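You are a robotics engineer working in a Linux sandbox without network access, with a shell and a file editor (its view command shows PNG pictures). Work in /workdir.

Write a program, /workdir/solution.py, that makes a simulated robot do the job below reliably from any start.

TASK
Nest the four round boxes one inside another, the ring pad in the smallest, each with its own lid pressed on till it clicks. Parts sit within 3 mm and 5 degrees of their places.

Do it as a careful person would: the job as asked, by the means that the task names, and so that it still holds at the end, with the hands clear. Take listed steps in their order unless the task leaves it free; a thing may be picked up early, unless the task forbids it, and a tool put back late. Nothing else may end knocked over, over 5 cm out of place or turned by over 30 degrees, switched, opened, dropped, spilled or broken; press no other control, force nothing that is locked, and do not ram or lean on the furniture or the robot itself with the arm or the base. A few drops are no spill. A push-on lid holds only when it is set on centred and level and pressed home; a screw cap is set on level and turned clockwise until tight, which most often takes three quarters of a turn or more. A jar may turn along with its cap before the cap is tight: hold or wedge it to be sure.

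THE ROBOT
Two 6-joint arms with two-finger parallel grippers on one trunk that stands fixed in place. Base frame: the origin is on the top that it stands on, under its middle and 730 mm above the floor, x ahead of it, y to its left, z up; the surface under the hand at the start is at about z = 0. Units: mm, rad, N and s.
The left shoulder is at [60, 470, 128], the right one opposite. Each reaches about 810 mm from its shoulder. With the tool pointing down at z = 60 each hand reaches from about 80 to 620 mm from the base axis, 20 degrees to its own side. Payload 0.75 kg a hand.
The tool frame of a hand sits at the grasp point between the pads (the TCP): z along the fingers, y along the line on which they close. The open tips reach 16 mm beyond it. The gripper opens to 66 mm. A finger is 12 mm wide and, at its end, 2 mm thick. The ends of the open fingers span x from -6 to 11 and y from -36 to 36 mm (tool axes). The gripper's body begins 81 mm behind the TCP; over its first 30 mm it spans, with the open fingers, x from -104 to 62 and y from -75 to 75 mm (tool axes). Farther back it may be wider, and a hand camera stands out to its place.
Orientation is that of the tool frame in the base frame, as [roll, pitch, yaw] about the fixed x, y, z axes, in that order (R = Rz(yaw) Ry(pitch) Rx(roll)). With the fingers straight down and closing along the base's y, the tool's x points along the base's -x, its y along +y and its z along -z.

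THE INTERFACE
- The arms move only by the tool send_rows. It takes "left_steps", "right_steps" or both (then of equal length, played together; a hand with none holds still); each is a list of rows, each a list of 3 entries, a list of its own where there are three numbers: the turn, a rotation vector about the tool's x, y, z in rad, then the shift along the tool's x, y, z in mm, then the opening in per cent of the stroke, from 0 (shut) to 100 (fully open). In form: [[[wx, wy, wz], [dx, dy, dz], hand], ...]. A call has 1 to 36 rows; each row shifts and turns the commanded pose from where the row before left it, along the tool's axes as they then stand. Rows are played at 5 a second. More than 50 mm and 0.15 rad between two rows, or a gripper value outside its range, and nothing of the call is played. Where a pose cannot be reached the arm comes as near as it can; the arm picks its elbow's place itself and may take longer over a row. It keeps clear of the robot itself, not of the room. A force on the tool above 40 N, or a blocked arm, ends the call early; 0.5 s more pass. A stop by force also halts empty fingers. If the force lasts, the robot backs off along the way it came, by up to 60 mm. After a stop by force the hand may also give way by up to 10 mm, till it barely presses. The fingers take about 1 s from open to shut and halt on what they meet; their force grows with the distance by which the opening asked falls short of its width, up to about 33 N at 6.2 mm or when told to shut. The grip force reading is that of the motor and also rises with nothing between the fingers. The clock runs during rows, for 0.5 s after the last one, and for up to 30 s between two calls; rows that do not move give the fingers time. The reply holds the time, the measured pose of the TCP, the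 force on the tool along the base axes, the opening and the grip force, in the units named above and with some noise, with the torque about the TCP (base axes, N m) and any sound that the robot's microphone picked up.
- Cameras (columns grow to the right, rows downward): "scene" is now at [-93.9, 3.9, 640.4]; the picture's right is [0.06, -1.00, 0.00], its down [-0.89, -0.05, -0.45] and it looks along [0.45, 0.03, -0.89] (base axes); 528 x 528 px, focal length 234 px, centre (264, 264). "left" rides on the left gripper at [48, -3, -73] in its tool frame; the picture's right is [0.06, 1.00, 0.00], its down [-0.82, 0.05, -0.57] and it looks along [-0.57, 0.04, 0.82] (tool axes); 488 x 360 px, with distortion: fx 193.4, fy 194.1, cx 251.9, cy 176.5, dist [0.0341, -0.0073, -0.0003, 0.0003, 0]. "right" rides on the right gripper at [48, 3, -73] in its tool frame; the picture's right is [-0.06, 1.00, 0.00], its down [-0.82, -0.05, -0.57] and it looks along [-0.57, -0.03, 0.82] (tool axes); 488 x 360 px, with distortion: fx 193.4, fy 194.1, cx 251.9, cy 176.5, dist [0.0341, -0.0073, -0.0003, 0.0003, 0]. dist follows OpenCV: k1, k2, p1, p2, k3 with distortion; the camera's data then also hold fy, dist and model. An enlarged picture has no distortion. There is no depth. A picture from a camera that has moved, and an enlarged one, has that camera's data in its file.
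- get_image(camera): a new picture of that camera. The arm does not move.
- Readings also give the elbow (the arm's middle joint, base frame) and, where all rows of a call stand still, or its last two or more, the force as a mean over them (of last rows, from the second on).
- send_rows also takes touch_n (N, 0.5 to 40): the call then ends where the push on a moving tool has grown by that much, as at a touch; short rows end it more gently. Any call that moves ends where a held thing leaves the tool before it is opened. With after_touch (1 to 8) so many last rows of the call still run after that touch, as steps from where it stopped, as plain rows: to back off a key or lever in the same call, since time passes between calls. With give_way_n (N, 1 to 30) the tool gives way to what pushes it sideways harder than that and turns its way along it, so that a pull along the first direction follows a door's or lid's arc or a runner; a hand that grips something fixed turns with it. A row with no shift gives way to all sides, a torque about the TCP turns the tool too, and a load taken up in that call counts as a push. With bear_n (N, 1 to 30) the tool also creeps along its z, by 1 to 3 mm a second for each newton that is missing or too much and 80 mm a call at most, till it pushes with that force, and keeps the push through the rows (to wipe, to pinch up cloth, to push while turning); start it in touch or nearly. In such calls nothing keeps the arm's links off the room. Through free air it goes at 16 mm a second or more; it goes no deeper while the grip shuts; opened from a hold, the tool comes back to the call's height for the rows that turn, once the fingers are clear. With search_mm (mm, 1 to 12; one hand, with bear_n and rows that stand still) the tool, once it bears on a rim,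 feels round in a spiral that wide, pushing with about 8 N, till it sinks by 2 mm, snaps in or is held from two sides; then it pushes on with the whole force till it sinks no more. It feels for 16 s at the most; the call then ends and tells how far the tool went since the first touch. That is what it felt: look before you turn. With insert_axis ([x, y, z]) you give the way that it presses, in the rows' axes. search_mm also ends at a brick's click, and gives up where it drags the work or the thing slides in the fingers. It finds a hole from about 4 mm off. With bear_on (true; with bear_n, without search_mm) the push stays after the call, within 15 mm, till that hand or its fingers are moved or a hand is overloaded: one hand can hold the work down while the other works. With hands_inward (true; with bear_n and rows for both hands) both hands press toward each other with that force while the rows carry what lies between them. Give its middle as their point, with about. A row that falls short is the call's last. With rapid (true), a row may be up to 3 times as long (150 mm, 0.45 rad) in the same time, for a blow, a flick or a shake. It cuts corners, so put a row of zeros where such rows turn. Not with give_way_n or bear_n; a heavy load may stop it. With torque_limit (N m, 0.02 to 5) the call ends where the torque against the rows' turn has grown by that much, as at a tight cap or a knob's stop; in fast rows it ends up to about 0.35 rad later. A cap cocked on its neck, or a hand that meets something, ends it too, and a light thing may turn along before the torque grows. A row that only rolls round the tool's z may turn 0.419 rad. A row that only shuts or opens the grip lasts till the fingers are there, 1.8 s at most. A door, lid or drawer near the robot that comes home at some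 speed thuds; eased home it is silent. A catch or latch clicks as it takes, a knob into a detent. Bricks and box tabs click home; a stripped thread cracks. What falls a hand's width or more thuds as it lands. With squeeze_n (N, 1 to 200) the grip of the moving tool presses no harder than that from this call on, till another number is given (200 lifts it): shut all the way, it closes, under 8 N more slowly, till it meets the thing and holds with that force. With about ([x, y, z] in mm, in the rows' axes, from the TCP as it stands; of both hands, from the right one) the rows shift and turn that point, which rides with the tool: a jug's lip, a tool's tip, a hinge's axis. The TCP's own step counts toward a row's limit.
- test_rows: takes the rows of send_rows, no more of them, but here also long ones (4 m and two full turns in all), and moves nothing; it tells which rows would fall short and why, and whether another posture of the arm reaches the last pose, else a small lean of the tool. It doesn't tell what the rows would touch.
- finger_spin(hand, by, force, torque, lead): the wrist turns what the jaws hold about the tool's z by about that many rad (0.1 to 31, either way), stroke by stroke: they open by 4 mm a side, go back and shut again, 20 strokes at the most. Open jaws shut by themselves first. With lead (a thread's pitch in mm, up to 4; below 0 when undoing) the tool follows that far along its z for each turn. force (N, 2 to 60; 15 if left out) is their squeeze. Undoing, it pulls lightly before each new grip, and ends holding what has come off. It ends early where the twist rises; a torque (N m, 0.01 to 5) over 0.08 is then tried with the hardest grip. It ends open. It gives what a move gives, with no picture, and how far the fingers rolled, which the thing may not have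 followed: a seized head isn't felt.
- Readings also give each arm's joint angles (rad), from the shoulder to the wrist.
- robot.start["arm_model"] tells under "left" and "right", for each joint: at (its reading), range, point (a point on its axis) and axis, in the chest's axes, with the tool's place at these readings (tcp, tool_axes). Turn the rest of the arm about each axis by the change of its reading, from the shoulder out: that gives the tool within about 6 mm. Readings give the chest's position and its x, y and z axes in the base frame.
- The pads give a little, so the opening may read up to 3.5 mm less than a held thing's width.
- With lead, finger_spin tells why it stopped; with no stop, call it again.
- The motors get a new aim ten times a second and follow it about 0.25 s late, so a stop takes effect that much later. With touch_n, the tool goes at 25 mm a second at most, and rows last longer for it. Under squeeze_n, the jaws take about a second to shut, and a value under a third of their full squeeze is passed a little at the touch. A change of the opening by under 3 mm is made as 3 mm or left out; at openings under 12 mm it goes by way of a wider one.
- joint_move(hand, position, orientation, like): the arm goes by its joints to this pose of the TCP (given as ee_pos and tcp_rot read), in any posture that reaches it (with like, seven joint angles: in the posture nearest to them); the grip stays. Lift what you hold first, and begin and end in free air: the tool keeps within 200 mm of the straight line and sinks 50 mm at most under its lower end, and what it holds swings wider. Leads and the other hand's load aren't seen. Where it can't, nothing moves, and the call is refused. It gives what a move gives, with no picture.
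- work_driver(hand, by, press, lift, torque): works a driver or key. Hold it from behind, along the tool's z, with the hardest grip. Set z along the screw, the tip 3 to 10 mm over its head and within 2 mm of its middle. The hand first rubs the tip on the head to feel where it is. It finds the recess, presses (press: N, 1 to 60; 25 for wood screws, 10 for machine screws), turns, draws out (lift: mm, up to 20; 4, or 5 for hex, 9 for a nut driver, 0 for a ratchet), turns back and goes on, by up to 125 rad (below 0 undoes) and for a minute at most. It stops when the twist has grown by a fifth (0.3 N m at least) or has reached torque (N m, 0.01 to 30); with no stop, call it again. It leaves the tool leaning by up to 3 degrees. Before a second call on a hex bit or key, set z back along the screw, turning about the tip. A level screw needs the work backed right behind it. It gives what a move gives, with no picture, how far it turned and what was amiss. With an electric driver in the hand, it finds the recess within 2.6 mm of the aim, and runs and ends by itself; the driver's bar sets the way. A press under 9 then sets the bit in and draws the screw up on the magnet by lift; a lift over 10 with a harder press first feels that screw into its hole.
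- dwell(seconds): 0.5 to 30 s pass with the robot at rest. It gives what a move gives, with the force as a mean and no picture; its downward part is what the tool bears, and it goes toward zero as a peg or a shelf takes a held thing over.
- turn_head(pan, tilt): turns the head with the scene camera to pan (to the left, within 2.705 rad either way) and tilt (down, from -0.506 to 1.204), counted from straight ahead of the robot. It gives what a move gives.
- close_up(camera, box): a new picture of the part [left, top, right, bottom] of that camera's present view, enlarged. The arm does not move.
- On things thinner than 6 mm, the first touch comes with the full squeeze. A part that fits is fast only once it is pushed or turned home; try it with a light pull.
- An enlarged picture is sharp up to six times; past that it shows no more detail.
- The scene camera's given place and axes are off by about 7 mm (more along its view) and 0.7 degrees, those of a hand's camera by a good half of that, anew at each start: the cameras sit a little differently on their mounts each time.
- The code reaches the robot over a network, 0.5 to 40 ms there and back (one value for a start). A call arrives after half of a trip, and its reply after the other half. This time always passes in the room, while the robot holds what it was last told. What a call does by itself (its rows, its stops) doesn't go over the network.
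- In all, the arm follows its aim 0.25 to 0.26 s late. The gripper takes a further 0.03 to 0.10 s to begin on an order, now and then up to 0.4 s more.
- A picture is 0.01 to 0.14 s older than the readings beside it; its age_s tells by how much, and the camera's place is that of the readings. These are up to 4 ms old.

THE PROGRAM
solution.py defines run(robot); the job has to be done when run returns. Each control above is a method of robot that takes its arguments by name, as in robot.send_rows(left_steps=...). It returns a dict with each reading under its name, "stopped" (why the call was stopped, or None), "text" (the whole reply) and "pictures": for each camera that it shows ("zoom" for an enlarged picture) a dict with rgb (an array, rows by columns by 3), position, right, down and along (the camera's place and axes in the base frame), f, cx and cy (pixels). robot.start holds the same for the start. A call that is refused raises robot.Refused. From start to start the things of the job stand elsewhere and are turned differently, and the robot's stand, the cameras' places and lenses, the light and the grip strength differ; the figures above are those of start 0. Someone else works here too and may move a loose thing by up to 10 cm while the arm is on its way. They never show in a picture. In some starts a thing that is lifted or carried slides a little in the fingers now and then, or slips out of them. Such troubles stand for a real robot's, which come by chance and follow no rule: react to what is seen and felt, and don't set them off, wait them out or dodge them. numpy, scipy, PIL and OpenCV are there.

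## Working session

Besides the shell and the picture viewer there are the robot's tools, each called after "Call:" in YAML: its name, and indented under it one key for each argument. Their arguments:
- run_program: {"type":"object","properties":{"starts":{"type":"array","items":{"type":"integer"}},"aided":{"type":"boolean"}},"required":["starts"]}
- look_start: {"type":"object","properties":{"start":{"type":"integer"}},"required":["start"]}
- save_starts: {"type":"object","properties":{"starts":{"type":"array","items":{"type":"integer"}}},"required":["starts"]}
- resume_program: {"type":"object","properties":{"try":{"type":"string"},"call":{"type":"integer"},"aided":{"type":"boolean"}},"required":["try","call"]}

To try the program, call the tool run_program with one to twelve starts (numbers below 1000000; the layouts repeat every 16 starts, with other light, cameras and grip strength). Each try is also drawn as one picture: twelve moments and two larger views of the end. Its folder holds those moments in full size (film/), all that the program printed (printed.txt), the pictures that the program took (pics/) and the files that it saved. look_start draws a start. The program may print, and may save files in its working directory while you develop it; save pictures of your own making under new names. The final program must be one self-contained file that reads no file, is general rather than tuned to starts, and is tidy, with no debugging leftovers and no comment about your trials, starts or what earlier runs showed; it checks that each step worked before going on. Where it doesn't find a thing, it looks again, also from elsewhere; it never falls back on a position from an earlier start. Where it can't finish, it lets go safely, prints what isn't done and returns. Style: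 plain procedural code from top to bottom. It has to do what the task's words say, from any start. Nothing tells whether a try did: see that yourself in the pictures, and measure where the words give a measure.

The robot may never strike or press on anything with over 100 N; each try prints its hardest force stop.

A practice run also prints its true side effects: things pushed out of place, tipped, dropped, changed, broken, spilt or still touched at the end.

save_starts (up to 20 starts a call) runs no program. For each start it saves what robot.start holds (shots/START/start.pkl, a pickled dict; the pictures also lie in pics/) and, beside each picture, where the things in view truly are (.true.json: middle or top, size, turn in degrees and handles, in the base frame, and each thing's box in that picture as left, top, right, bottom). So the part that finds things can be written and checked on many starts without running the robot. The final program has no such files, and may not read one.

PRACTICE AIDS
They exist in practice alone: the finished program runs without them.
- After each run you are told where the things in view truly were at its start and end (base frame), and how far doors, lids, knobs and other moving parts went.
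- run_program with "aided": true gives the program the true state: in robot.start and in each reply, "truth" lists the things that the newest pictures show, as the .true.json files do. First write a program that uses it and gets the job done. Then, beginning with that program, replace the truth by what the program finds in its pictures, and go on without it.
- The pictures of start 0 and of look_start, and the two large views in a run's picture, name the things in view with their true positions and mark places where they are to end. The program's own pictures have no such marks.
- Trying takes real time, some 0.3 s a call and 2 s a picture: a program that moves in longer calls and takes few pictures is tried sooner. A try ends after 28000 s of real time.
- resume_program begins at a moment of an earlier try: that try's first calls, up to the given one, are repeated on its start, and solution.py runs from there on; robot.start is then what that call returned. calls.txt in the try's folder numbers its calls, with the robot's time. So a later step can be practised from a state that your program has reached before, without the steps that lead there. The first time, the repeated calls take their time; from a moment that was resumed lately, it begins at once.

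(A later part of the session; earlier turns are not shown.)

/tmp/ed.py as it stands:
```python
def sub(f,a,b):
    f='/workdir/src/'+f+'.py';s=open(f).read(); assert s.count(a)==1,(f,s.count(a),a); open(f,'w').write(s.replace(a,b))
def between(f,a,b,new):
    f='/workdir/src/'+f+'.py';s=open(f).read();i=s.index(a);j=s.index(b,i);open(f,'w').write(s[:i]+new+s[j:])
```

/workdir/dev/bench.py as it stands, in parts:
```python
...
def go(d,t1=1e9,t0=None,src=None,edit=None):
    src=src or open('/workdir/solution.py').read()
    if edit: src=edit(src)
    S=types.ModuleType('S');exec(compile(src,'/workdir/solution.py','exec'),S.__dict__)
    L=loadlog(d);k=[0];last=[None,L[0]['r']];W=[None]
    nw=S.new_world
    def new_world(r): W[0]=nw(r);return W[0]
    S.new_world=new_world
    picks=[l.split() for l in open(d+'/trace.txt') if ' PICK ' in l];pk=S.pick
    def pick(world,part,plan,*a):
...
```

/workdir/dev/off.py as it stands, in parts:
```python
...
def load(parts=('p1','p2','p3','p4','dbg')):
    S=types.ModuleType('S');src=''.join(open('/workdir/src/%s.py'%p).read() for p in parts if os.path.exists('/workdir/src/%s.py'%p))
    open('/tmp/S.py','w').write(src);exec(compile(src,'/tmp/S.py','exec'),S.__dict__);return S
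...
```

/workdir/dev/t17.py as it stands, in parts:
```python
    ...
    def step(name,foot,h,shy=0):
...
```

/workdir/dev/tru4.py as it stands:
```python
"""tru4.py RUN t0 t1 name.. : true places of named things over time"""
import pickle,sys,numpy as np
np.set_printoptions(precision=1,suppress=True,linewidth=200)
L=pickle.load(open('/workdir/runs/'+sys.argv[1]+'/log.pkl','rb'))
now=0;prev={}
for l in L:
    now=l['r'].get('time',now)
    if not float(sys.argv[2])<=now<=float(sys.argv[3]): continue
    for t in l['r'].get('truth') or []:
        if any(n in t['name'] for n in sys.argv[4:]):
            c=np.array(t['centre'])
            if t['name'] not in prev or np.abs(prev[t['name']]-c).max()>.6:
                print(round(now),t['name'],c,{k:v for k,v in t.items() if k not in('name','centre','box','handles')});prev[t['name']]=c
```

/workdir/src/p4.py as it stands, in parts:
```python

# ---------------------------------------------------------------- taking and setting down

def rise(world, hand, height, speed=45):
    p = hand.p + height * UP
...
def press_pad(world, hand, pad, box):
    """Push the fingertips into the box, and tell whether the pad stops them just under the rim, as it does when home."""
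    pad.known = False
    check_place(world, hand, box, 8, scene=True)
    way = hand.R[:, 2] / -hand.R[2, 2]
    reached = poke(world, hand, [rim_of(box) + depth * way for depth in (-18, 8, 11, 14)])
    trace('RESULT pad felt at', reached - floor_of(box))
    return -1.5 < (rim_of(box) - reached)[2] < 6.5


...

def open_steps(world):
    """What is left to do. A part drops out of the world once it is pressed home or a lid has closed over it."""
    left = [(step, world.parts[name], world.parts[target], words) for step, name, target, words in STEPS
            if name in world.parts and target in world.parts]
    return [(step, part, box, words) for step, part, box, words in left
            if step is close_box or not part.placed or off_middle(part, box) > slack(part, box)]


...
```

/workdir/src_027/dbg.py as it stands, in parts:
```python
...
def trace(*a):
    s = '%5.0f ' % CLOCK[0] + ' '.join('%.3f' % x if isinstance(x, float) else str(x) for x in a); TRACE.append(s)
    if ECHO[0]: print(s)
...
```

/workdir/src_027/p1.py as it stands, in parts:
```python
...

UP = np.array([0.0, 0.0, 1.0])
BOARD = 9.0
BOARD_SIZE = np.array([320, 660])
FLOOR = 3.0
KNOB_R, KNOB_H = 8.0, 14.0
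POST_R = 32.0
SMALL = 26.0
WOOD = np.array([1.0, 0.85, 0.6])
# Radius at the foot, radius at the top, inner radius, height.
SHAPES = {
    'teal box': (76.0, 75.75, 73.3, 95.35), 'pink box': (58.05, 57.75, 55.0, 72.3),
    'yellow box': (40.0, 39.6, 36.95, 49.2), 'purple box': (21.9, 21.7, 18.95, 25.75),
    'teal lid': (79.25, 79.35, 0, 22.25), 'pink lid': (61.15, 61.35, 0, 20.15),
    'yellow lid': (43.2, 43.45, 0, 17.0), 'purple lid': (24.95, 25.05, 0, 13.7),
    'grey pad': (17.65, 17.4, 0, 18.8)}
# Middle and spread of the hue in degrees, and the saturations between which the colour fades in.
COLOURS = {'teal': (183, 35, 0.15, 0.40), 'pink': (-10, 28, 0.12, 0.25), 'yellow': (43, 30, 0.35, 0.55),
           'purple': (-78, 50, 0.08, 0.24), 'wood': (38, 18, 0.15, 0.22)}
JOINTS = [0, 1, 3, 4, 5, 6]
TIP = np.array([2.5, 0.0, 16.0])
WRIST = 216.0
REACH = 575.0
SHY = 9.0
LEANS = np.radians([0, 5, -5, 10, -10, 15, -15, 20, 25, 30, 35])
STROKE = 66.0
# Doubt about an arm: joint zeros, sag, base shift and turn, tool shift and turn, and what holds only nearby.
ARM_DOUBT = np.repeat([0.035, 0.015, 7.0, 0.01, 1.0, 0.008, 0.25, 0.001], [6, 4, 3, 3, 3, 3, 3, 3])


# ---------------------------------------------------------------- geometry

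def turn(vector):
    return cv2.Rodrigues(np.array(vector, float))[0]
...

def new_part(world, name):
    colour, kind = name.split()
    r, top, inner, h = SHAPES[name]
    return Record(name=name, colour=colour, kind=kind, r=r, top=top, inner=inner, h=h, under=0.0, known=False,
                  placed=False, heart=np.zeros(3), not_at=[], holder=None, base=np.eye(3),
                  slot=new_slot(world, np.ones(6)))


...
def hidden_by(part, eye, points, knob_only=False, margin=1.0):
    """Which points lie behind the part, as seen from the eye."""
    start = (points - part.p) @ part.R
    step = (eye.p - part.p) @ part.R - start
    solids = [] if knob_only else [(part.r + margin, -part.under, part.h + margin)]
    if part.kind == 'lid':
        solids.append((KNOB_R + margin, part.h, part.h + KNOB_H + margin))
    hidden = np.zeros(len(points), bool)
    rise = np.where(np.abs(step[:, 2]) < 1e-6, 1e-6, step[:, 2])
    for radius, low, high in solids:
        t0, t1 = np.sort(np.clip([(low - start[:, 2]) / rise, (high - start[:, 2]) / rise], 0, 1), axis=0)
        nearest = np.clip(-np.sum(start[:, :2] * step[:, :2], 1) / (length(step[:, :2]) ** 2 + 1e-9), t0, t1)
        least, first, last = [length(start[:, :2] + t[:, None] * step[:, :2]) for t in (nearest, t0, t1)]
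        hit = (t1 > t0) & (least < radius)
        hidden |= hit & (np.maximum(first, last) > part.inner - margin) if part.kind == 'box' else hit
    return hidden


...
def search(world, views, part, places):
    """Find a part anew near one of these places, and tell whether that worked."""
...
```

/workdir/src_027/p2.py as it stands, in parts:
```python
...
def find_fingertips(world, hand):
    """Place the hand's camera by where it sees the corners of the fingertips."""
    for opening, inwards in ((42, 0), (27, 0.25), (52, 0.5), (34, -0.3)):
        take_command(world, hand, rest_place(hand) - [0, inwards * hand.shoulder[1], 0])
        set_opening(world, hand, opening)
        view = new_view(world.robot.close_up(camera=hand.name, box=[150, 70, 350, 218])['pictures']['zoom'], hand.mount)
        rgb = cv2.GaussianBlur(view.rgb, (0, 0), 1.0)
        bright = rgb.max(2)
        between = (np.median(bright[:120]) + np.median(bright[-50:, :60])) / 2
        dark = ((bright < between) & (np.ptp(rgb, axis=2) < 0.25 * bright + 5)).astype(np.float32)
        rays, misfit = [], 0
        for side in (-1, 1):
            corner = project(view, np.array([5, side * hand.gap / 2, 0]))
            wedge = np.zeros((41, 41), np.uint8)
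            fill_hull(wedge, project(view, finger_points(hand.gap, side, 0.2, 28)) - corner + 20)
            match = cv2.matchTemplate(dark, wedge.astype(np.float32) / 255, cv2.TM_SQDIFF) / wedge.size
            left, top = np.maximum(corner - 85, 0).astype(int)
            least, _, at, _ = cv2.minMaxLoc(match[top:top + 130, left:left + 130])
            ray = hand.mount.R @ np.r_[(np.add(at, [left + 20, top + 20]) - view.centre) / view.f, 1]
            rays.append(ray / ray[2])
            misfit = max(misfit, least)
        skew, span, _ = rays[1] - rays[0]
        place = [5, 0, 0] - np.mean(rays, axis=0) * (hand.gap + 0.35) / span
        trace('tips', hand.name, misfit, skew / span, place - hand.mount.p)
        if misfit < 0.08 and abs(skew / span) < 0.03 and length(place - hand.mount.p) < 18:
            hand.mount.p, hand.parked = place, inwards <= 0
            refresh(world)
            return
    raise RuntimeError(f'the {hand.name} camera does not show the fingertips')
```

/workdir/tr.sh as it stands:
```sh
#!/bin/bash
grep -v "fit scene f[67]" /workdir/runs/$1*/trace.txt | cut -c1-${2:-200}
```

```bash
cd /workdir && cat dev/tru3.py; grep -E "CLOSED|RESULT" runs/028_start141/trace.txt; ./tr.sh 028_start143 200 | grep -vE "   fit| way | cand " | awk '($1>=445 && $1<=475)' | head -30
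```

```text
import pickle,sys,glob,numpy as np
np.set_printoptions(precision=0,suppress=True,linewidth=200)
N=['ring pad','purple round box','yellow round box','pink round box']
H=dict(zip(N,N[1:]+['teal round box']))
for pat in sys.argv[1:]:
  for d in sorted(glob.glob('/workdir/runs/'+pat+'*')):
    L=pickle.load(open(d+'/log.pkl','rb'))
    first=None;last=None
    for l in L:
        if not l['r'].get('pictures'): continue
        T={t['name']:t for t in l['r'].get('truth') or []}
        if first is None and 'teal round box' in T: first=np.array(T['teal round box']['centre'][:2])
        if all(n in T for n in N+['teal round box']): last=T
    c=lambda n:np.array(last[n]['centre'][:2])
    print(d[-12:],'to teal',[round(float(np.linalg.norm(c(n)-c('teal round box'))),1) for n in N],'to host',[round(float(np.linalg.norm(c(n)-c(H[n]))),1) for n in N],'drift',c('teal round box')-first,'z',[last[n]['centre'][2] for n in N],'tilt',max(t['tilt'] for t in last.values()), 'lids',[last.get(k+' round lid',{}).get('centre',[0,0,0])[2] for k in ('purple','yellow','pink','teal')])
   67 RESULT pad felt at [ 1.04 -0.8   9.94]
  123 RESULT pad felt at [ 0.05 -1.06 20.91]
  175 CLOSED purple lid [-0.12  0.02 -0.04] 0.000
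  212 RESULT pink box [-5.06  6.98  0.09] 0.000
  313 RESULT yellow box [ 8.28 -2.91  0.03] 0.000
  366 RESULT purple lid [-0.02  0.5   0.1 ] 0.000
  415 CLOSED yellow lid [ 0.76  0.08 -0.06] 0.000
  446 RESULT yellow lid [-0.25  0.04 -0.01] 0.000
  491 CLOSED pink lid [ 0.18 -0.99 -0.01] 0.000
  513 RESULT pink lid [ 0.56 -0.29  0.01] 0.000
  567 CLOSED teal lid [-0.61  0.6  -0.06] 0.000
  446    move r [349.1 -49.4  71.5] short [0.2 0.7 2.4] [ 0.9 -3.3 -2.5 -1.1  0.8  1. ] F [ 7.2  9.7 -0.3] st 537
  448    move r [349.  -48.9  72.1] short [0.2 0.2 1.8] [-0.7 -1.  -4.3  1.2  4.1 -1.1] F [ 8.4 11.6 -0.1] st 537
  450    move r [348.8 -48.8  69.8] short [ 0.5  0.1 -1.4] [-1.1  1.5  2.   1.2 -4.8 -1.7] F [-0.2 -2.2  0.1] st 535
  454    move r [348.9 -48.4 109.9] short [-0.1 -0.4 -0.1] [-0.9 -0.8  1.6  1.7  0.1  0. ] F [ 1.2  1.  -1.6] st 548
  454    yellow lid 145/150 [348.27 -49.65  50.2 ] axis [ 0. -0.]
  454    pink box 274/314 [348.51 -49.71  12.01] axis [ 0. -0.]
  454 RESULT yellow lid [-0.43 -0.38 -0.01] 0.000
  454    board [338. -46.   9.]
  454 STEP the lid on the pink box 0
  454 CHECKPOINT close_box_pink_0 call 276
  454 PICK pink lid right lean 0.087 side 0 bearings 0.477 0.969 cost 0.618
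  460    move r [ 389.4 -297.4   93.6] short [ 1.8 -1.2 -1.2] [-4.3  4.  -1.  -1.6 -3.9 -2.1] F [-10.1  -5.5  -4.2] st 397
  460    pink lid 0/70 [ 391.45 -298.52    9.  ] axis [-0.  0.]
  460 TROUBLE the pink lid is not where it should be
  465    move r [ 330.5 -451.4  184.8] short [-0.5  0.3 -0.9] [ 2.4 -1.4  4.1 -1.7 -2.8  3.4] F [ 5.3  1.5 -0.4] st 384
  466    board [338. -46.   9.]
  466 STEP the lid on the pink box 1
  466 CHECKPOINT close_box_pink_1 call 284
  466 PICK pink lid right lean 0.087 side 0 bearings 0.626 0.969 cost 0.766
  470    move r [ 415.1 -214.2   96.1] short [-2.8 -1.  -3.5] [  2.5  -7.1  23.1  -1.1 -18.5  -3.6] F [-1.1 -0.8  1.1] st 453
  470    pink lid 89/89 [ 412.54 -215.62    9.  ] axis [-0.  0.]
  473    move r [ 415.3 -214.5   62.2] short [-2.8 -1.1 -2.6] [  2.2  -5.   17.   -1.2 -11.5   2.6] F [ 0.9  1.  -0.4] st 441
  473    pink lid 78/78 [ 412.65 -215.58    9.  ] axis [-0. -0.]
```

```bash
cd /workdir && for r in 028_start136 028_start143 028_start144 027_start130 028_start141 028_start146; do echo $r; python3 dev/tru4.py $r 0 900 'teal round box' | cut -c1-45 | tr '\n' '|'; echo; grep -E "STEP|CLOSED" runs/$r/trace.txt | tail -4 | cut -c1-60| tr '\n' '|'; echo; done; ./tr.sh 028_start136 200 | grep -vE "   fit| way | cand " | tail -42
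```

```text
028_start136
0 teal round box [345. -45.  57.] {'size': [1|191 teal round box [346. -44.  57.] {'size': |194 teal round box [346. -45.  57.] {'size': |287 teal round box [346. -44.  57.] {'size': |289 teal round box [345. -43.  57.] {'size': |417 teal round box [345. -43.  56.] {'size': |422 teal round box [345. -43.  57.] {'size': |493 teal round box [346. -43.  57.] {'size': |496 teal round box [346. -43.  56.] {'size': |498 teal round box [345. -43.  56.] {'size': |503 teal round box [345. -43.  57.] {'size': |525 teal round box [346. -43.  57.] {'size': |592 teal round box [345. -42.  57.] {'size': |
  507 CLOSED pink lid [-0.03 -0.83 -0.01] 0.000|  507 STEP the pink box in the middle of the teal one 0|  544 STEP the lid on the teal box 0|  598 CLOSED teal lid [-0.95  0.76 -0.09] 0.000|
028_start143
0 teal round box [345. -45.  57.] {'size': [1|198 teal round box [345. -45.  56.] {'size': |200 teal round box [345. -45.  57.] {'size': |369 teal round box [345. -45.  56.] {'size': |370 teal round box [345. -45.  57.] {'size': |505 teal round box [345. -45.  56.] {'size': |512 teal round box [345. -45.  57.] {'size': |584 teal round box [345. -45.  56.] {'size': |585 teal round box [345. -45.  57.] {'size': |586 teal round box [345. -45.  56.] {'size': |588 teal round box [345. -44.  56.] {'size': |594 teal round box [344. -43.  56.] {'size': |597 teal round box [343. -42.  58.] {'size': |598 teal round box [343. -42.  57.] {'size': |
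  516 CLOSED pink lid [ 0.61  0.49 -0.03] 0.000|  516 STEP the pink box in the middle of the teal one 0|  541 STEP the lid on the teal box 0|  601 CLOSED teal lid [-2.22  2.65 -0.04] 0.000|
028_start144
0 teal round box [245.   5.  57.] {'size': [1|210 teal round box [245.   7.  57.] {'size': |354 teal round box [245.   7.  56.] {'size': |356 teal round box [245.   7.  57.] {'size': |424 teal round box [245.   7.  56.] {'size': |426 teal round box [245.   7.  57.] {'size': |500 teal round box [245.   7.  56.] {'size': |501 teal round box [245.   7.  57.] {'size': |503 teal round box [245.   7.  56.] {'size': |506 teal round box [244.   8.  57.] {'size': |
  432 CLOSED pink lid [-0.16 -0.78 -0.02] 0.000|  432 STEP the pink box in the middle of the teal one 0|  462 STEP the lid on the teal box 0|  510 CLOSED teal lid [-0.18  0.72 -0.09] 0.000|
027_start130
0 teal round box [345. -45.  57.] {'size': [1|315 teal round box [345. -42.  57.] {'size': |543 teal round box [345. -42.  56.] {'size': |545 teal round box [345. -42.  57.] {'size': |619 teal round box [345. -42.  56.] {'size': |620 teal round box [345. -42.  57.] {'size': |622 teal round box [345. -42.  56.] {'size': |624 teal round box [345. -42.  57.] {'size': |702 teal round box [345. -42.  56.] {'size': |703 teal round box [345. -42.  57.] {'size': |704 teal round box [345. -42.  56.] {'size': |707 teal round box [345. -41.  56.] {'size': |709 teal round box [345. -41.  57.] {'size': |
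  629 CLOSED pink lid [ 0.44 -0.37 -0.04] 0.000|  629 STEP the pink box in the middle of the teal one 0|  654 STEP the lid on the teal box 0|  713 CLOSED teal lid [-0.42  0.75 -0.1 ] 0.000|
028_start141
0 teal round box [345. -45.  57.] {'size': [1|208 teal round box [345. -45.  56.] {'size': |209 teal round box [345. -45.  57.] {'size': |310 teal round box [345. -43.  57.] {'size': |344 teal round box [345. -43.  56.] {'size': |346 teal round box [345. -43.  57.] {'size': |408 teal round box [345. -43.  56.] {'size': |411 teal round box [345. -43.  57.] {'size': |442 teal round box [345. -43.  56.] {'size': |443 teal round box [345. -43.  57.] {'size': |484 teal round box [345. -43.  56.] {'size': |485 teal round box [345. -43.  57.] {'size': |558 teal round box [345. -43.  56.] {'size': |559 teal round box [345. -43.  57.] {'size': |560 teal round box [345. -43.  56.] {'size': |563 teal round box [345. -43.  57.] {'size': |
  491 CLOSED pink lid [ 0.18 -0.99 -0.01] 0.000|  491 STEP the pink box in the middle of the teal one 0|  513 STEP the lid on the teal box 0|  567 CLOSED teal lid [-0.61  0.6  -0.06] 0.000|
028_start146
0 teal round box [345. -45.  57.] {'size': [1|200 teal round box [345. -45.  56.] {'size': |201 teal round box [345. -44.  57.] {'size': |407 teal round box [345. -44.  56.] {'size': |408 teal round box [345. -44.  57.] {'size': |410 teal round box [345. -44.  56.] {'size': |414 teal round box [345. -44.  57.] {'size': |490 teal round box [345. -44.  56.] {'size': |493 teal round box [345. -44.  57.] {'size': |568 teal round box [345. -44.  56.] {'size': |575 teal round box [345. -43.  56.] {'size': |577 teal round box [345. -43.  57.] {'size': |
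  497 CLOSED pink lid [ 0.41  0.12 -0.05] 0.000|  497 STEP the pink box in the middle of the teal one 0|  525 STEP the lid on the teal box 0|  581 CLOSED teal lid [-0.92  1.23 -0.12] 0.000|
  544    board [342. -46.   9.]
  544 STEP the lid on the teal box 0
  544 CHECKPOINT close_box_teal_0 call 347
  544 PICK teal lid left lean 0.349 side 0 bearings -0.878 -1.064 cost 1.883
  550    move r [ 330.6 -451.9  184.2] short [-0.9  0.4 -0.1] [ 1.8 -1.8  2.1  0.1  1.2  1.2] F [4.1 1.4 2.1] st 384
  555    move l [278.1 209.9  96.6] short [-1.7 -0.6 -0.6] [3.8 0.2 1.4 3.  0.6 0.4] F [ 0.1  2.3 -2. ] st 315
  555    teal lid 67/67 [277.15 208.82   9.01] axis [-0.  0.]
  557    move l [276.5 209.8  62.6] short [ 0.7 -1.   0.4] [ 0.   4.4 -7.4  0.7  6.4 -0.5] F [-5.   5.2 -0.1] st 300
  557    teal lid 60/60 [277.09 208.77   9.01] axis [-0.  0.]
  560    move l [276.9 209.   35.9] short [ 0.2 -0.2  0.1] [ -3.5   0.7  -1.5  11.    1.2 -16.7] F [ 0.1  3.7 -1.7] st 288
  561 gap 14.400 of 16.000
  564    move l [275.9 209.1  63.5] short [ 0.4 -0.6  2.4] [ 2.6 -4.9 -3.3 -6.5  3.9 14.2] F [ 3.1 -2.8 -3.9] st 301
  564    teal lid 164/177 [275.23 209.76  36.63] axis [ 2. -7.] held [ 9.55  0.14 25.  ] [-343.   -9.]
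  571    move l [345.6 -45.7 165.6] short [0.1 0.8 0.6] [-0.7 -1.2 -0.2 -0.2  3.3 -1.6] F [  8.5 -16.6   7.5] st 568
  571    teal lid 152/174 [345.37 -45.25 138.89] axis [ 2. -1.] held [ 9.44  0.23 24.95] [-346.   -8.]
  571    teal box 131/131 [345.27 -44.52   9.  ] axis [ 0. -0.]
  573    move l [345.1 -44.6 145.1] short [ 0.3 -0.2  1. ] [ 0.   1.9 -6.7 -0.7  5.2 -2.6] F [  6.6 -11.6   1.8] st 559
  573    teal lid 127/160 [344.94 -44.3  118.28] axis [1. 1.] held [ 9.43  0.22 24.98] [-346.   -8.]
  573    teal box 92/95 [345.14 -44.51   9.  ] axis [ 0. -0.]
  575    move l [344.3 -43.4 134.2] short [ 1.  -1.3  0.9] [-1.   0.7 -2.5  2.  -5.4 -1.9] F [-7.3 12.5 -6.6] st 555
  575    teal lid 119/137 [344.3  -43.2  107.58] axis [ 3. -7.] held [ 9.22  0.25 24.98] [-346.   -8.]
  575    teal box 72/72 [345.05 -44.49   9.  ] axis [ 0. -0.]
  577    move l [344.7 -44.3 133. ] short [ 0.3 -0.2  2. ] [-0.4 -0.5 -5.4  0.4  4.  -1.4] F [-0.6  2.1 -5.3] st 555
  579    move l [344.6 -43.8 136.3] short [ 0.4 -0.7 -1.3] [-0.7  2.1  1.1  2.2 -5.1 -1.1] F [-4.2  7.4 -6.1] st 555
  581    move l [344.6 -44.4 134.2] short [ 0.4 -0.2  0.8] [-0.4  0.7 -3.5  0.   2.1 -0.3] F [-7.6 15.5 -7.4] st 555
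  583    move l [345.  -44.6 124.2] short [ 0.   0.1 -0.7] [-0.9  0.2  2.1  2.3 -2.  -1.2] F [ 4.2 -8.7  2.5] st 550
  583 lid [ 0.01 -0.09 -6.76]
  586    move l [345.8 -45.5 112. ] short [-0.8  1.  -0.3] [-1.1 -4.3  8.1  4.7 -2.5 -2.2] F [ 2.9 -5.6  3.7] st 546
  586 lid [  0.94  -1.02 -18.97]
  587 press 3.000 [345.57 -45.28 111.9 ] [-2.9  5.2 -1.7] False
  588 press 5.500 [345.44 -45.11 112.02] [ 3.  -6.3  4.9] False
  590 press 8.000 [344.83 -44.71 112.32] [-5.2  9.7 -1.4] False
  591 press 10.500 [344.93 -44.61 112.22] [  6.8 -13.    8.8] False
  592    TEXT 376 None ['heard: snap']
  592 press 13.000 [344.49 -43.88 111.23] [-2.6  3.6  1.6] True
  594    move l [344.6 -44.  111.2] short [-0.1  0.1 -0. ] [ 0.1 -0.6  1.  -0.  -0.4  0.1] F [  6.7 -14.1   3.4] st 545
  598    move l [344.2 -44.9 152.4] short [ 0.7  0.5 -1.7] [ 0.6  1.5  2.7 -5.9 -2.1  5.3] F [-2.6  3.2 -4.3] st 560
  598    dz teal lid -0.982 0.003
  598    teal lid 132/142 [344.09 -43.73  85.01] axis [-0. -0.]
  598 CLOSED teal lid [-0.95  0.76 -0.09] 0.000
  598    board [342. -46.   9.]
  604    move l [331.6 450.5 184.5] short [-1.5  0.7 -0.8] [-1.9 -1.   3.5 -0.4  2.9  1.2] F [ 4.5 -1.1  2.2] st 384
```

```bash
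cd /workdir && ./tr.sh 028_start141 170 | grep -vE "   fit| way | cand " | awk '($1>=275 && $1<=315)'; python3 dev/tru4.py 028_start141 295 316 'teal round box' 'pink round box' 'yellow round box' | cut -c1-140; ./tr.sh 028_start144 170 | grep -vE "   fit| way | cand " | awk '($1>=190 && $1<=216)';  python3 dev/tru4.py 028_start144 195 216 'teal round box' 'pink round box' | cut -c1-140
```

```text
  275    move l [330.8 451.1 183. ] short [-0.8  0.   0.8] [-0.9 -4.2  0.8  1.3  1.8  3.8] F [ 6.  -0.1  2. ] st 384
  281    move r [221.   44.  100.4] short [0.8 1.  2.4] [  0.4   3.6 -14.7  -3.2   8.4   4.5] F [ -4.3 -14.3  -6.1] st 573
  281    yellow box 198/215 [259.88  40.51   9.02] axis [-0. -0.]
  284    move r [221.2  43.9  65.9] short [0.6 0.8 3.9] [-0.2 -2.  -9.6 -1.2  6.9 -1.7] F [ 0.2  1.  -2.2] st 562
  284    yellow box 186/203 [259.6   40.46   9.01] axis [-0. -0.]
  286    move r [221.2  44.8  40.6] short [ 0.3 -0.1  2.2] [-0.1 -6.6  4.7 -1.4 -3.  -1.1] F [ 5.1 16.3  1.6] st 555
  288    move r [221.4  44.7  43.8] short [ 0.1 -0.  -1.1] [ 0.2  5.2 -5.8 -1.   5.  -0.7] F [2.8 9.8 0. ] st 555
  290 gap 2.400 of 2.650
  292    move r [220.8  44.1  74. ] short [0.5 0.  0.3] [-0.5  0.4 -1.8 -0.6  1.2 -2.3] F [ 4.5 15.6  1.8] st 562
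  292    yellow box 134/159 [259.25  40.37  39.33] axis [-2. -1.] held [ -0.49 -38.5   34.67] [-1.  3.]
  297    move r [309.5 -34.8 162.3] short [ 0.5  0.5 -1.1] [ 0.5  2.9 -1.1 -2.1 -1.7  1.9] F [ 6.5 11.9  4.1] st 561
  297    yellow box 177/203 [346.93 -44.48 127.33] axis [-23. -52.] held [ -2.83 -38.71  34.99] [55. 11.]
  297    pink box 181/222 [343.2  -44.9   12.01] axis [0. 0.]
  301    move r [311.9 -34.9 111.2] short [-0.2 -0.1 -3.4] [ 2.2  2.6  7.  -4.4 -6.8  4. ] F [ -9.3 -15.9  -5.4] st 551
  301    yellow box 183/196 [348.7  -46.11  75.44] axis [ 3. -7.] held [ -2.81 -38.84  35.16] [57.  9.]
  301    pink box 130/144 [343.18 -44.95  12.01] axis [0. 0.]
  304    move r [315.6 -36.8  71.3] short [-0.6  0.7  1.3] [ 1.5 -1.3 -2.1  0.6  1.7  1.5] F [ 6.7 11.6  3.5] st 540
  304    yellow box 143/157 [352.22 -48.24  35.85] axis [2. 1.] held [ -2.82 -38.62  35.02] [58.  8.]
  304    pink box 157/185 [343.13 -44.95  12.  ] axis [0. 0.]
  306    move r [314.1 -36.7  54.9] short [0.9 0.5 0.5] [-0.6  1.8 -5.  -1.3  1.7  1.2] F [-3.4 -5.6 -2.5] st 535
  306    yellow box 138/151 [350.68 -48.04  19.44] axis [ 2. -2.] held [ -2.93 -38.59  34.98] [60.  7.]
  306    pink box 89/118 [343.02 -45.01  12.  ] axis [0. 0.]
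  309    move r [314.7 -36.2  51. ] short [ 0.3 -0.1 -2.1] [-0.6  3.1  1.8 -0.2 -3.9  1. ] F [ -8.6 -15.   -3.7] st 534
  313    move r [315.8 -35.9  90.8] short [ 0.2  0.2 -0.4] [-0.4  1.5 -1.4  0.5 -0.1 -3.3] F [-4.  -6.5 -5.5] st 546
  313    yellow box 206/223 [351.1  -46.02  15.03] axis [-0.  0.]
  313    pink box 178/201 [342.82 -43.12  12.  ] axis [0. 0.]
  313 RESULT yellow box [ 8.28 -2.91  0.03] 0.000
  313    board [346. -50.   9.]
  313 STEP the purple box in the middle of the yellow one 0
  313 CHECKPOINT centre_closed_box_purple_0 call 178
  313 PICK purple lid right lean 0.087 side 0 bearings 1.235 0.969 cost 0.337
297 pink round box [340. -38.  48.] {'size': [116.0, 116.0, 72.0], 'yaw': -26.0, 'tilt': 0, 'foot_top_z': [12.0, 84.0]}
297 yellow round box [343. -39. 151.] {'size': [80.0, 80.0, 49.0], 'yaw': -41.0, 'tilt': 3, 'foot_top_z': [124.0, 179.0]}
297 teal round box [345. -45.  57.] {'size': [152.0, 152.0, 95.0], 'yaw': -90.0, 'tilt': 0, 'foot_top_z': [9.0, 104.0]}
301 yellow round box [346. -39. 100.] {'size': [80.0, 80.0, 49.0], 'yaw': -41.0, 'tilt': 0, 'foot_top_z': [75.0, 125.0]}
304 yellow round box [349. -41.  60.] {'size': [80.0, 80.0, 49.0], 'yaw': -42.0, 'tilt': 0, 'foot_top_z': [36.0, 85.0]}
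306 yellow round box [348. -41.  44.] {'size': [80.0, 80.0, 49.0], 'yaw': -41.0, 'tilt': 0, 'foot_top_z': [19.0, 68.0]}
309 yellow round box [348. -41.  40.] {'size': [80.0, 80.0, 49.0], 'yaw': -42.0, 'tilt': 0, 'foot_top_z': [15.0, 65.0]}
310 pink round box [340. -36.  48.] {'size': [116.0, 116.0, 72.0], 'yaw': -26.0, 'tilt': 0, 'foot_top_z': [12.0, 84.0]}
310 yellow round box [348. -39.  40.] {'size': [80.0, 80.0, 49.0], 'yaw': -41.0, 'tilt': 0, 'foot_top_z': [15.0, 64.0]}
310 teal round box [345. -43.  57.] {'size': [152.0, 152.0, 95.0], 'yaw': -89.0, 'tilt': 0, 'foot_top_z': [9.0, 104.0]}
  190    move r [ 164.6 -196.2   93.7] short [-0.5 -0.1 -0.2] [-0.2 -1.7  2.6  2.7 -2.3 -4.2] F [ 2.3  3.8 -0.6] st 345
  190    pink box 87/89 [ 212.64 -225.1    39.36] axis [ 2. -0.] held [ -1.28 -56.11  54.81] [ 1. -5.]
  197    move r [192.8   6.5 180.2] short [-0.5 -0.2  0.6] [ 1.2 -3.9  4.5 -0.5 -3.3  1.8] F [3.2 8.6 4.2] st 563
  197    pink box 88/92 [248.79   1.06 125.02] axis [5. 5.] held [ -1.14 -55.95  55.33] [-1. -9.]
  197    teal box 166/167 [244.89   1.77   9.01] axis [ 0. -0.]
  200    move r [193.6   5.3 146.3] short [-0.2  1.   0.9] [  0.3   4.4 -10.1   1.5   6.3   4.2] F [ 0.2 -2.5 -2.9] st 547
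  200    pink box 85/88 [250.28   0.12  91.33] axis [-4.  3.] held [ -0.95 -56.28  55.55] [-3. -6.]
  200    teal box 140/141 [244.86   1.81   9.01] axis [0. 0.]
  204    move r [197.2   5.9  87.4] short [ 0.2 -0.   1.8] [-0.5 -3.3 -0.7  0.2  1.3 -1.8] F [0.1 4.8 0.3] st 525
  204    pink box 84/89 [253.28   0.79  32.52] axis [1. 1.] held [ -1.13 -56.07  55.12] [-2. -7.]
  204    teal box 98/105 [244.79   1.76   9.  ] axis [0. 0.]
  206    move r [196.7   5.3  70.8] short [0.8 0.5 1. ] [-0.9 -1.1 -1.4 -1.2 -0.9  2.8] F [ -4.3 -14.7  -6.3] st 520
  206    pink box 82/89 [252.97   0.42  16.14] axis [-1.  3.] held [ -1.23 -56.16  54.89] [-1. -4.]
  206    teal box 81/101 [244.73   1.76   9.  ] axis [0. 0.]
  209    move r [196.9   6.7  66.3] short [ 0.6 -1.  -1.2] [-1.9 -0.3  4.5  0.7 -2.4 -2.8] F [1.8 8.6 4.2] st 518
  213    move r [197.9   7.4 107. ] short [-0.  -1.4 -0.6] [-0.  -3.2  7.5 -1.6 -2.3  6.4] F [ 4.  14.5  2. ] st 532
  213    pink box 165/184 [252.88   3.54  12.  ] axis [-0. -0.]
  213    teal box 115/128 [244.31   3.47   9.  ] axis [0. 0.]
  213 RESULT pink box [8.56 0.07 0.  ] 0.000
  213    board [244.   2.   9.]
  213 STEP the yellow box in the pink one 0
  213 CHECKPOINT nest_open_box_yellow_0 call 133
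  213 PICK yellow box left lean 0.000 side -1 bearings -0.779 -1.178 cost 2.481
197 pink round box [249.   5. 161.] {'size': [116.0, 116.0, 72.0], 'yaw': 42.0, 'tilt': 0, 'foot_top_z': [125.0, 198.0]}
197 teal round box [245.   5.  57.] {'size': [152.0, 152.0, 95.0], 'yaw': -90.0, 'tilt': 0, 'foot_top_z': [9.0, 104.0]}
200 pink round box [250.   4. 128.] {'size': [116.0, 116.0, 72.0], 'yaw': 43.0, 'tilt': 0, 'foot_top_z': [92.0, 164.0]}
204 pink round box [253.   5.  69.] {'size': [116.0, 116.0, 72.0], 'yaw': 42.0, 'tilt': 0, 'foot_top_z': [33.0, 105.0]}
206 pink round box [253.   5.  52.] {'size': [116.0, 116.0, 72.0], 'yaw': 43.0, 'tilt': 0, 'foot_top_z': [16.0, 88.0]}
209 pink round box [253.   5.  48.] {'size': [116.0, 116.0, 72.0], 'yaw': 42.0, 'tilt': 0, 'foot_top_z': [12.0, 84.0]}
210 pink round box [253.   7.  48.] {'size': [116.0, 116.0, 72.0], 'yaw': 44.0, 'tilt': 0, 'foot_top_z': [12.0, 84.0]}
210 teal round box [245.   7.  57.] {'size': [152.0, 152.0, 95.0], 'yaw': -89.0, 'tilt': 0, 'foot_top_z': [9.0, 104.0]}
```

```bash
cd /workdir && cat > dev/outs.py <<'E'
import pickle,glob,numpy as np,re
np.set_printoptions(precision=0,suppress=True,linewidth=200)
n=0
for d in sorted(glob.glob('/workdir/runs/0[012]*')):
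    try: L=pickle.load(open(d+'/log.pkl','rb')); T=open(d+'/trace.txt').read().split('\n')
    except Exception: continue
    n+=1
    for i,l in enumerate(L):
        if 'left the tool' in str(l['r'].get('stopped')):
            hand='left' if 'left_steps' in l['kw'] else 'right'
            rows=l['kw'][hand+'_steps']
            picks=[t for t in T[:l.get('line',0)] if ' PICK ' in t]
            name=' '.join(picks[-1].split()[2:4]) if picks else '?'
            t0=picks[-1].split()[0] if picks else 0
            gaps=[t for t in T[:l.get('line',0)] if ' gap ' in t]
            key={'grey pad':'ring pad'}.get(name,name.replace(' ',' round '))
            later=[t for m in L[i:i+12] for t in (m['r'].get('truth') or []) if t['name']==key]
            before=[t for m in L[max(0,i-3):i] for t in (m['r'].get('truth') or []) if t['name']==key]
            print(d[14:],l['r']['time'],'grip@',gaps[-1].split()[0] if gaps else 0,name,re.search(r'row \d+',l['r']['stopped']).group(),'of',len(rows),np.array(l['r'][hand+'_ee_pos']),'before',before and np.array(before[-1]['centre']),'->',later and (np.array(later[-1]['centre']),later[-1]['tilt']))
print(n)
E
python3 dev/outs.py
```

```text
013_start5 43.5 grip@ 41 pink box row 8 of 10 [ 126. -253.  120.] before [ 171. -279.   45.] -> (array([ 161., -275.,   45.]), 0)
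014_start5 95.0 grip@ 93 pink box row 8 of 10 [ 222. -309.  108.] before [ 171. -281.   45.] -> (array([ 179., -285.,   55.]), 6)
020_start105 389.5 grip@ 387 pink lid row 10 of 10 [ 446. -269.   81.] before [ 448. -273.   26.] -> (array([ 445., -272.,   26.]), 0)
021_start113 629.0 grip@ 626 teal lid row 9 of 10 [228. 299.  80.] before [223. 299.  28.] -> (array([223., 298.,  28.]), 0)
022_start2004 460.4 grip@ 455 teal lid row 11 of 31 [241. 248. 162.] before [232. 241.  55.] -> (array([236., 242.,  28.]), 0)
025_start119 205.3 grip@ 203 grey pad row 4 of 10 [172. -20.  51.] before [173.  -9.  16.] -> (array([172.,  -9.,  16.]), 20)
025_start119 251.3 grip@ 249 grey pad row 5 of 10 [166. -16.  54.] before [173.  -9.  16.] -> (array([172.,  -9.,  16.]), 20)
025_start119 277.8 grip@ 276 grey pad row 4 of 10 [169. -19.  48.] before [172. -10.  16.] -> (array([171., -10.,  15.]), 19)
025_start121 270.8 grip@ 265 purple lid row 12 of 33 [530.   2. 159.] before [532.  -5.  38.] -> (array([538., -11.,  14.]), 0)
025_start121 301.3 grip@ 293 purple lid row 23 of 36 [329. -23. 162.] before [537. -12.  43.] -> (array([365., -22.,  26.]), 0)
027_start129 605.2 grip@ 603 teal lid row 7 of 10 [229. 297.  77.] before [223. 299.  28.] -> (array([223., 298.,  28.]), 0)
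027_start133 301.4 grip@ 299 pink box row 9 of 10 [ 125. -250.  112.] before [ 170. -280.   45.] -> (array([ 164., -276.,   45.]), 0)
027_start133 584.9 grip@ 580 pink lid row 9 of 29 [ 393. -257.  153.] before [ 392. -255.   55.] -> (array([ 392., -259.,   26.]), 0)
028_start137 485.6 grip@ 478 teal lid row 20 of 34 [339. 209. 212.] before [270. 322.  51.] -> (array([322., 236.,  28.]), 0)
120
```

```bash
cd /workdir && cat > dev/final.py <<'E'
"""Builds the final solution.py: the sources without their tracing."""
import re, sys, ast
text = ''.join(open(f'/workdir/src/p{i}.py').read() for i in (1, 2, 3, 4))
lines = [l for l in text.split('\n') if not re.search(r'trace\(|trace_fit|trace_move|# trace', l)]
text = re.sub(r'\n{4,}', '\n\n\n', '\n'.join(lines)).rstrip('\n') + '\n'
tree = ast.parse(text)
defs = {n.name: n.lineno for n in tree.body if isinstance(n, ast.FunctionDef)}
consts = [t.id for n in tree.body if isinstance(n, ast.Assign) for tt in n.targets for t in ast.walk(tt) if isinstance(t, ast.Name)]
used = {}
for n in tree.body:
    for m in ast.walk(n):
        if isinstance(m, ast.Name) and isinstance(m.ctx, ast.Load):
            used[m.id] = used.get(m.id, 0) + 1
            if isinstance(n, ast.FunctionDef) and defs.get(m.id, 0) > n.lineno:
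                print('forward:', n.name, '->', m.id)
    if isinstance(n, ast.FunctionDef):
        loads = {m.id for m in ast.walk(n) if isinstance(m, ast.Name) and isinstance(m.ctx, ast.Load)}
        stores = {m.id for m in ast.walk(n) if isinstance(m, ast.Name) and isinstance(m.ctx, ast.Store)} | {a.arg for a in n.args.args}
        if stores - loads - {'_'}: print('unused in', n.name, stores - loads - {'_'})
        if stores & set(defs): print('shadows in', n.name, stores & set(defs))
print('unused:', [k for k in list(defs) + consts if k not in used and k != 'run'])
print('long:', [i + 1 for i, l in enumerate(text.split('\n')) if len(l) > 120])
print('lines', text.count('\n'))
open(sys.argv[1] if len(sys.argv) > 1 else '/workdir/solution.py', 'w').write(text)
E
python3 dev/final.py /tmp/final.py; python3 -m pyflakes /tmp/final.py 2>&1 | head; cat dev/ed.py
```

```text
forward: put -> refresh
forward: pin -> refresh
forward: new_hand -> given_eye
forward: new_hand -> new_friction
forward: new_world -> given_eye
forward: new_world -> white_balance
forward: white_balance -> new_view
forward: white_balance -> project
forward: white_balance -> sample
forward: hidden_by -> rise
forward: hidden_by -> rise
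shadows in hidden_by {'rise'}
forward: set_down -> let_go
unused: []
long: [1311]
lines 1495
python3.13: No module named pyflakes
def sub(f,a,b):
    f='/workdir/src/'+f+'.py';s=open(f).read(); assert s.count(a)==1,(f,s.count(a),a); open(f,'w').write(s.replace(a,b))
def between(f,a,b,new):
    f='/workdir/src/'+f+'.py';s=open(f).read();i=s.index(a);j=s.index(b,i);open(f,'w').write(s[:i]+new+s[j:])
```

```bash
cd /workdir && cat >> dev/ed.py <<'E'
import re
def cut(f,name):
    f='/workdir/src/'+f+'.py';s=open(f).read();i=s.index('\ndef '+name+'(')+1
    m=re.search(r'\n\n\n(?=\S)',s[i:]); j=i+m.end() if m else len(s)
    open(f,'w').write(s[:i]+s[j:]); return s[i:j].rstrip('\n')+'\n\n\n'
def before(f,name,text):
    sub(f,'\ndef '+name+'(','\n'+text+'def '+name+'(')
E
python3 - <<'E'
import sys; sys.path.insert(0,'dev')
from ed import *
before('p1','loosen',cut('p1','refresh'))
t=cut('p1','new_part')+cut('p1','new_hand')+cut('p1','new_world')
before('p4','open_steps',t)
before('p1','fill_hull',cut('p1','white_balance'))
before('p4','set_down',cut('p4','let_go'))
sub('p1','''    rise = np.where(np.abs(step[:, 2]) < 1e-6, 1e-6, step[:, 2])''','''    climb = np.where(np.abs(step[:, 2]) < 1e-6, 1e-6, step[:, 2])''')
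sub('p1','''np.clip([(low - start[:, 2]) / rise, (high - start[:, 2]) / rise], 0, 1)''','''np.clip([(low - start[:, 2]) / climb, (high - start[:, 2]) / climb], 0, 1)''')
sub('p4','''    """Push the fingertips into the box, and tell whether the pad stops them just under the rim, as it does when home."""''',
'''    """Push the fingertips into the box, and tell whether the pad is home: it then stops them just under the rim."""''')
between('p1','UP = np.array','\n\n# ------','''UP = np.array([0.0, 0.0, 1.0])

# The things on the table.
BOARD = 9.0  # height of the board's top
BOARD_SIZE = np.array([320, 660])
WOOD = np.array([1.0, 0.85, 0.6])  # the board's colour, which serves for the white balance
FLOOR = 3.0  # thickness of a box's floor and of a lid's top
KNOB_R, KNOB_H = 8.0, 14.0
SMALL = 26.0  # a part under this radius fits between the fingers
# Radius at the foot, radius at the top, inner radius, height.
SHAPES = {
    'teal box': (76.0, 75.75, 73.3, 95.35), 'pink box': (58.05, 57.75, 55.0, 72.3),
    'yellow box': (40.0, 39.6, 36.95, 49.2), 'purple box': (21.9, 21.7, 18.95, 25.75),
    'teal lid': (79.25, 79.35, 0, 22.25), 'pink lid': (61.15, 61.35, 0, 20.15),
    'yellow lid': (43.2, 43.45, 0, 17.0), 'purple lid': (24.95, 25.05, 0, 13.7),
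    'grey pad': (17.65, 17.4, 0, 18.8)}
# Middle and spread of the hue in degrees, and the saturations between which the colour fades in.
COLOURS = {'teal': (183, 35, 0.15, 0.40), 'pink': (-10, 28, 0.12, 0.25), 'yellow': (43, 30, 0.35, 0.55),
           'purple': (-78, 50, 0.08, 0.24), 'wood': (38, 18, 0.15, 0.22)}

# The robot.
POST_R = 32.0  # radius of the post that carries the head
JOINTS = [0, 1, 3, 4, 5, 6]  # the six of the seven angles that move
TIP = np.array([2.5, 0.0, 16.0])  # the point between the fingertips, from the TCP
WRIST = 216.0  # from that point back to the wrist
REACH = 575.0  # the farthest that the wrist is taken from the shoulder
STROKE = 66.0
LEANS = np.radians([0, 5, -5, 10, -10, 15, -15, 20, 25, 30, 35])
SHY = 9.0  # room for a finger between two boxes is made by setting the inner one this far off the middle
# Doubt about an arm: joint zeros, sag, base shift and turn, tool shift and turn, and what holds only nearby.
ARM_DOUBT = np.repeat([0.035, 0.015, 7.0, 0.01, 1.0, 0.008, 0.25, 0.001], [6, 4, 3, 3, 3, 3, 3, 3])
''')
E
python3 dev/final.py /tmp/final.py; sed -n 1,60p /tmp/final.py; tail -130 /tmp/final.py
```

```text
unused: []
long: []
lines 1499
"""Nest four round boxes, the ring pad in the smallest, and press each lid on till it clicks.

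One Kalman filter holds the poses of all parts, the pose of the scene camera and the errors of both arms.
Every picture updates it by the outlines of the parts. Lengths are in mm, angles in rad.
"""
from types import SimpleNamespace as Record

import cv2
import numpy as np
from scipy.linalg import block_diag
from scipy.spatial.transform import Rotation

UP = np.array([0.0, 0.0, 1.0])

# The things on the table.
BOARD = 9.0  # height of the board's top
BOARD_SIZE = np.array([320, 660])
WOOD = np.array([1.0, 0.85, 0.6])  # the board's colour, which serves for the white balance
FLOOR = 3.0  # thickness of a box's floor and of a lid's top
KNOB_R, KNOB_H = 8.0, 14.0
SMALL = 26.0  # a part under this radius fits between the fingers
# Radius at the foot, radius at the top, inner radius, height.
SHAPES = {
    'teal box': (76.0, 75.75, 73.3, 95.35), 'pink box': (58.05, 57.75, 55.0, 72.3),
    'yellow box': (40.0, 39.6, 36.95, 49.2), 'purple box': (21.9, 21.7, 18.95, 25.75),
    'teal lid': (79.25, 79.35, 0, 22.25), 'pink lid': (61.15, 61.35, 0, 20.15),
    'yellow lid': (43.2, 43.45, 0, 17.0), 'purple lid': (24.95, 25.05, 0, 13.7),
    'grey pad': (17.65, 17.4, 0, 18.8)}
# Middle and spread of the hue in degrees, and the saturations between which the colour fades in.
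COLOURS = {'teal': (183, 35, 0.15, 0.40), 'pink': (-10, 28, 0.12, 0.25), 'yellow': (43, 30, 0.35, 0.55),
           'purple': (-78, 50, 0.08, 0.24), 'wood': (38, 18, 0.15, 0.22)}

# The robot.
POST_R = 32.0  # radius of the post that carries the head
JOINTS = [0, 1, 3, 4, 5, 6]  # the six of the seven angles that move
TIP = np.array([2.5, 0.0, 16.0])  # the point between the fingertips, from the TCP
WRIST = 216.0  # from that point back to the wrist
REACH = 575.0  # the farthest that the wrist is taken from the shoulder
STROKE = 66.0
LEANS = np.radians([0, 5, -5, 10, -10, 15, -15, 20, 25, 30, 35])
SHY = 9.0  # room for a finger between two boxes is made by setting the inner one this far off the middle
# Doubt about an arm: joint zeros, sag, base shift and turn, tool shift and turn, and what holds only nearby.
ARM_DOUBT = np.repeat([0.035, 0.015, 7.0, 0.01, 1.0, 0.008, 0.25, 0.001], [6, 4, 3, 3, 3, 3, 3, 3])


# ---------------------------------------------------------------- geometry

def turn(vector):
    return cv2.Rodrigues(np.array(vector, float))[0]


def turn_vector(matrix):
    return Rotation.from_matrix(matrix).as_rotvec()


def length(v):
    return np.linalg.norm(v, axis=-1)


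def unit(v):
        check_load(world, plan.hand, [outer])
    else:
        bring(world, plan, outer, spot, (105, outer.h + 8, 20, 5))
    set_down(world, plan, spot(0), 0.6)
    check_nested(world, plan.hand, lid, outer, 1.0 + 0.4 * world.repeats)


# ---------------------------------------------------------------- the job

STEPS = [(insert_pad, 'grey pad', 'purple box', 'the ring pad in the purple box'),
         (close_box, 'purple lid', 'purple box', 'the lid on the purple box'),
         (nest_open_box, 'pink box', 'teal box', 'the pink box in the teal one'),
         (nest_open_box, 'yellow box', 'pink box', 'the yellow box in the pink one'),
         (centre_closed_box, 'purple lid', 'yellow box', 'the purple box in the middle of the yellow one'),
         (close_box, 'yellow lid', 'yellow box', 'the lid on the yellow box'),
         (centre_closed_box, 'yellow lid', 'pink box', 'the yellow box in the middle of the pink one'),
         (close_box, 'pink lid', 'pink box', 'the lid on the pink box'),
         (centre_closed_box, 'pink lid', 'teal box', 'the pink box in the middle of the teal one'),
         (close_box, 'teal lid', 'teal box', 'the lid on the teal box')]


def new_part(world, name):
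    colour, kind = name.split()
    r, top, inner, h = SHAPES[name]
    return Record(name=name, colour=colour, kind=kind, r=r, top=top, inner=inner, h=h, under=0.0, known=False,
                  placed=False, heart=np.zeros(3), not_at=[], holder=None, base=np.eye(3),
                  slot=new_slot(world, np.ones(6)))


def new_hand(world, name):
    start = world.robot.start
    model, chest = start['arm_model'][name], np.array(start['chest position'])
    points = np.array(model['point'])[JOINTS] + chest
    p = np.array(start[name + '_ee_pos'])
    R = Rotation.from_euler('xyz', start[name + '_tcp_rot']).as_matrix()
    eye = given_eye(start['pictures'][name])
    return Record(name=name, axes=unit(np.array(model['axis'])[JOINTS]), points=points, shoulder=points[1],
                  at=np.array(model['at'])[JOINTS], q=np.array(model['at'])[JOINTS],
                  tcp=np.array(model['tcp']) + chest, tool=nearest_rotation(model['tool_axes']),
                  mount=Record(p=R.T @ (eye.p - p) - TIP, R=R.T @ eye.R), eye=Record(name=name),
                  slot=new_slot(world, ARM_DOUBT), opening=STROKE, gap=STROKE, load=None, grasp=None, parked=True,
                  ready=False, friction=new_friction())


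def new_world(robot):
    world = Record(robot=robot, state=np.zeros(0), cov=np.zeros((0, 0)), clicked=False, repeats=0)
    world.gains = {name: white_balance(picture) for name, picture in robot.start['pictures'].items()}
    world.hands = [new_hand(world, name) for name in ('left', 'right')]
    world.parts = {name: new_part(world, name) for name in SHAPES}
    world.eye = Record(name='scene', slot=new_slot(world, np.ones(6)))
    eye = given_eye(robot.start['pictures']['scene'])
    put(world, world.eye, eye.p, eye.R, [6, 6, 7, 0.01, 0.01, 0.01])
    return world


def open_steps(world):
    """What is left to do. A part drops out of the world once it is pressed home or a lid has closed over it."""
    left = [(step, world.parts[name], world.parts[target], words) for step, name, target, words in STEPS
            if name in world.parts and target in world.parts]
    return [(step, part, box, words) for step, part, box, words in left
            if step is close_box or not part.placed or off_middle(part, box) > slack(part, box)]


def is_unsteady(world, box):
    """The smallest box is filled and closed where it stands, so it has to stand level and well on the board."""
    return box.r < SMALL and (tilt_of(box) > 0.1 or overhang(world, box.p)[0] > -5)


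def get_ready(world):
    """Find the fingertips, the parts and the arms' errors."""
    for hand in world.hands:
        if not hand.ready:
            find_fingertips(world, hand)
    look_for(world, world.parts['teal box'])
    for hand in world.hands:
        if not hand.ready:
            find_arm(world, hand)
            hand.ready = True


def clear_hands(world):
    """Put down what is held, and take both hands away from the work."""
    for hand in world.hands:
        if hand.load is not None and hand.gap < 0.4 * hand.grasp.width:
            lose_load(world, hand)
        if hand.load is None and hand.opening == 0 and hand.gap > 1:
            set_opening(world, hand, hand.grasp.release)
        park(world, hand)
        take_command(world, hand, rest_place(hand))
        if hand.load is not None:
            survey(world)
            set_aside(world, hand.load)
            park(world, hand)


def run(robot):
    world = new_world(robot)
    troubled, last = False, None
    for _ in range(40):
        try:
            if troubled:
                clear_hands(world)
            if not all(hand.ready for hand in world.hands):
                get_ready(world)
            survey(world)
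            if not open_steps(world):
                break
            step, part, box, words = open_steps(world)[0]
            world.repeats, last = world.repeats + 1 if words == last else 0, words
            if world.repeats > 6:
                break
            look_for(world, box)
            if step is not insert_pad:
                look_for(world, part)
            if is_unsteady(world, box):
                set_aside(world, box)
            else:
                step(world, part, box)
            troubled = False
        except Exception as trouble:
            print(f'Trying again: {trouble}')
            troubled = True
    for _ in range(3):
        try:
            clear_hands(world)
            break
        except Exception as trouble:
            print(f'While clearing the hands: {trouble}')
    for *_, words in open_steps(world):
        print(f'Not done: {words}')
```

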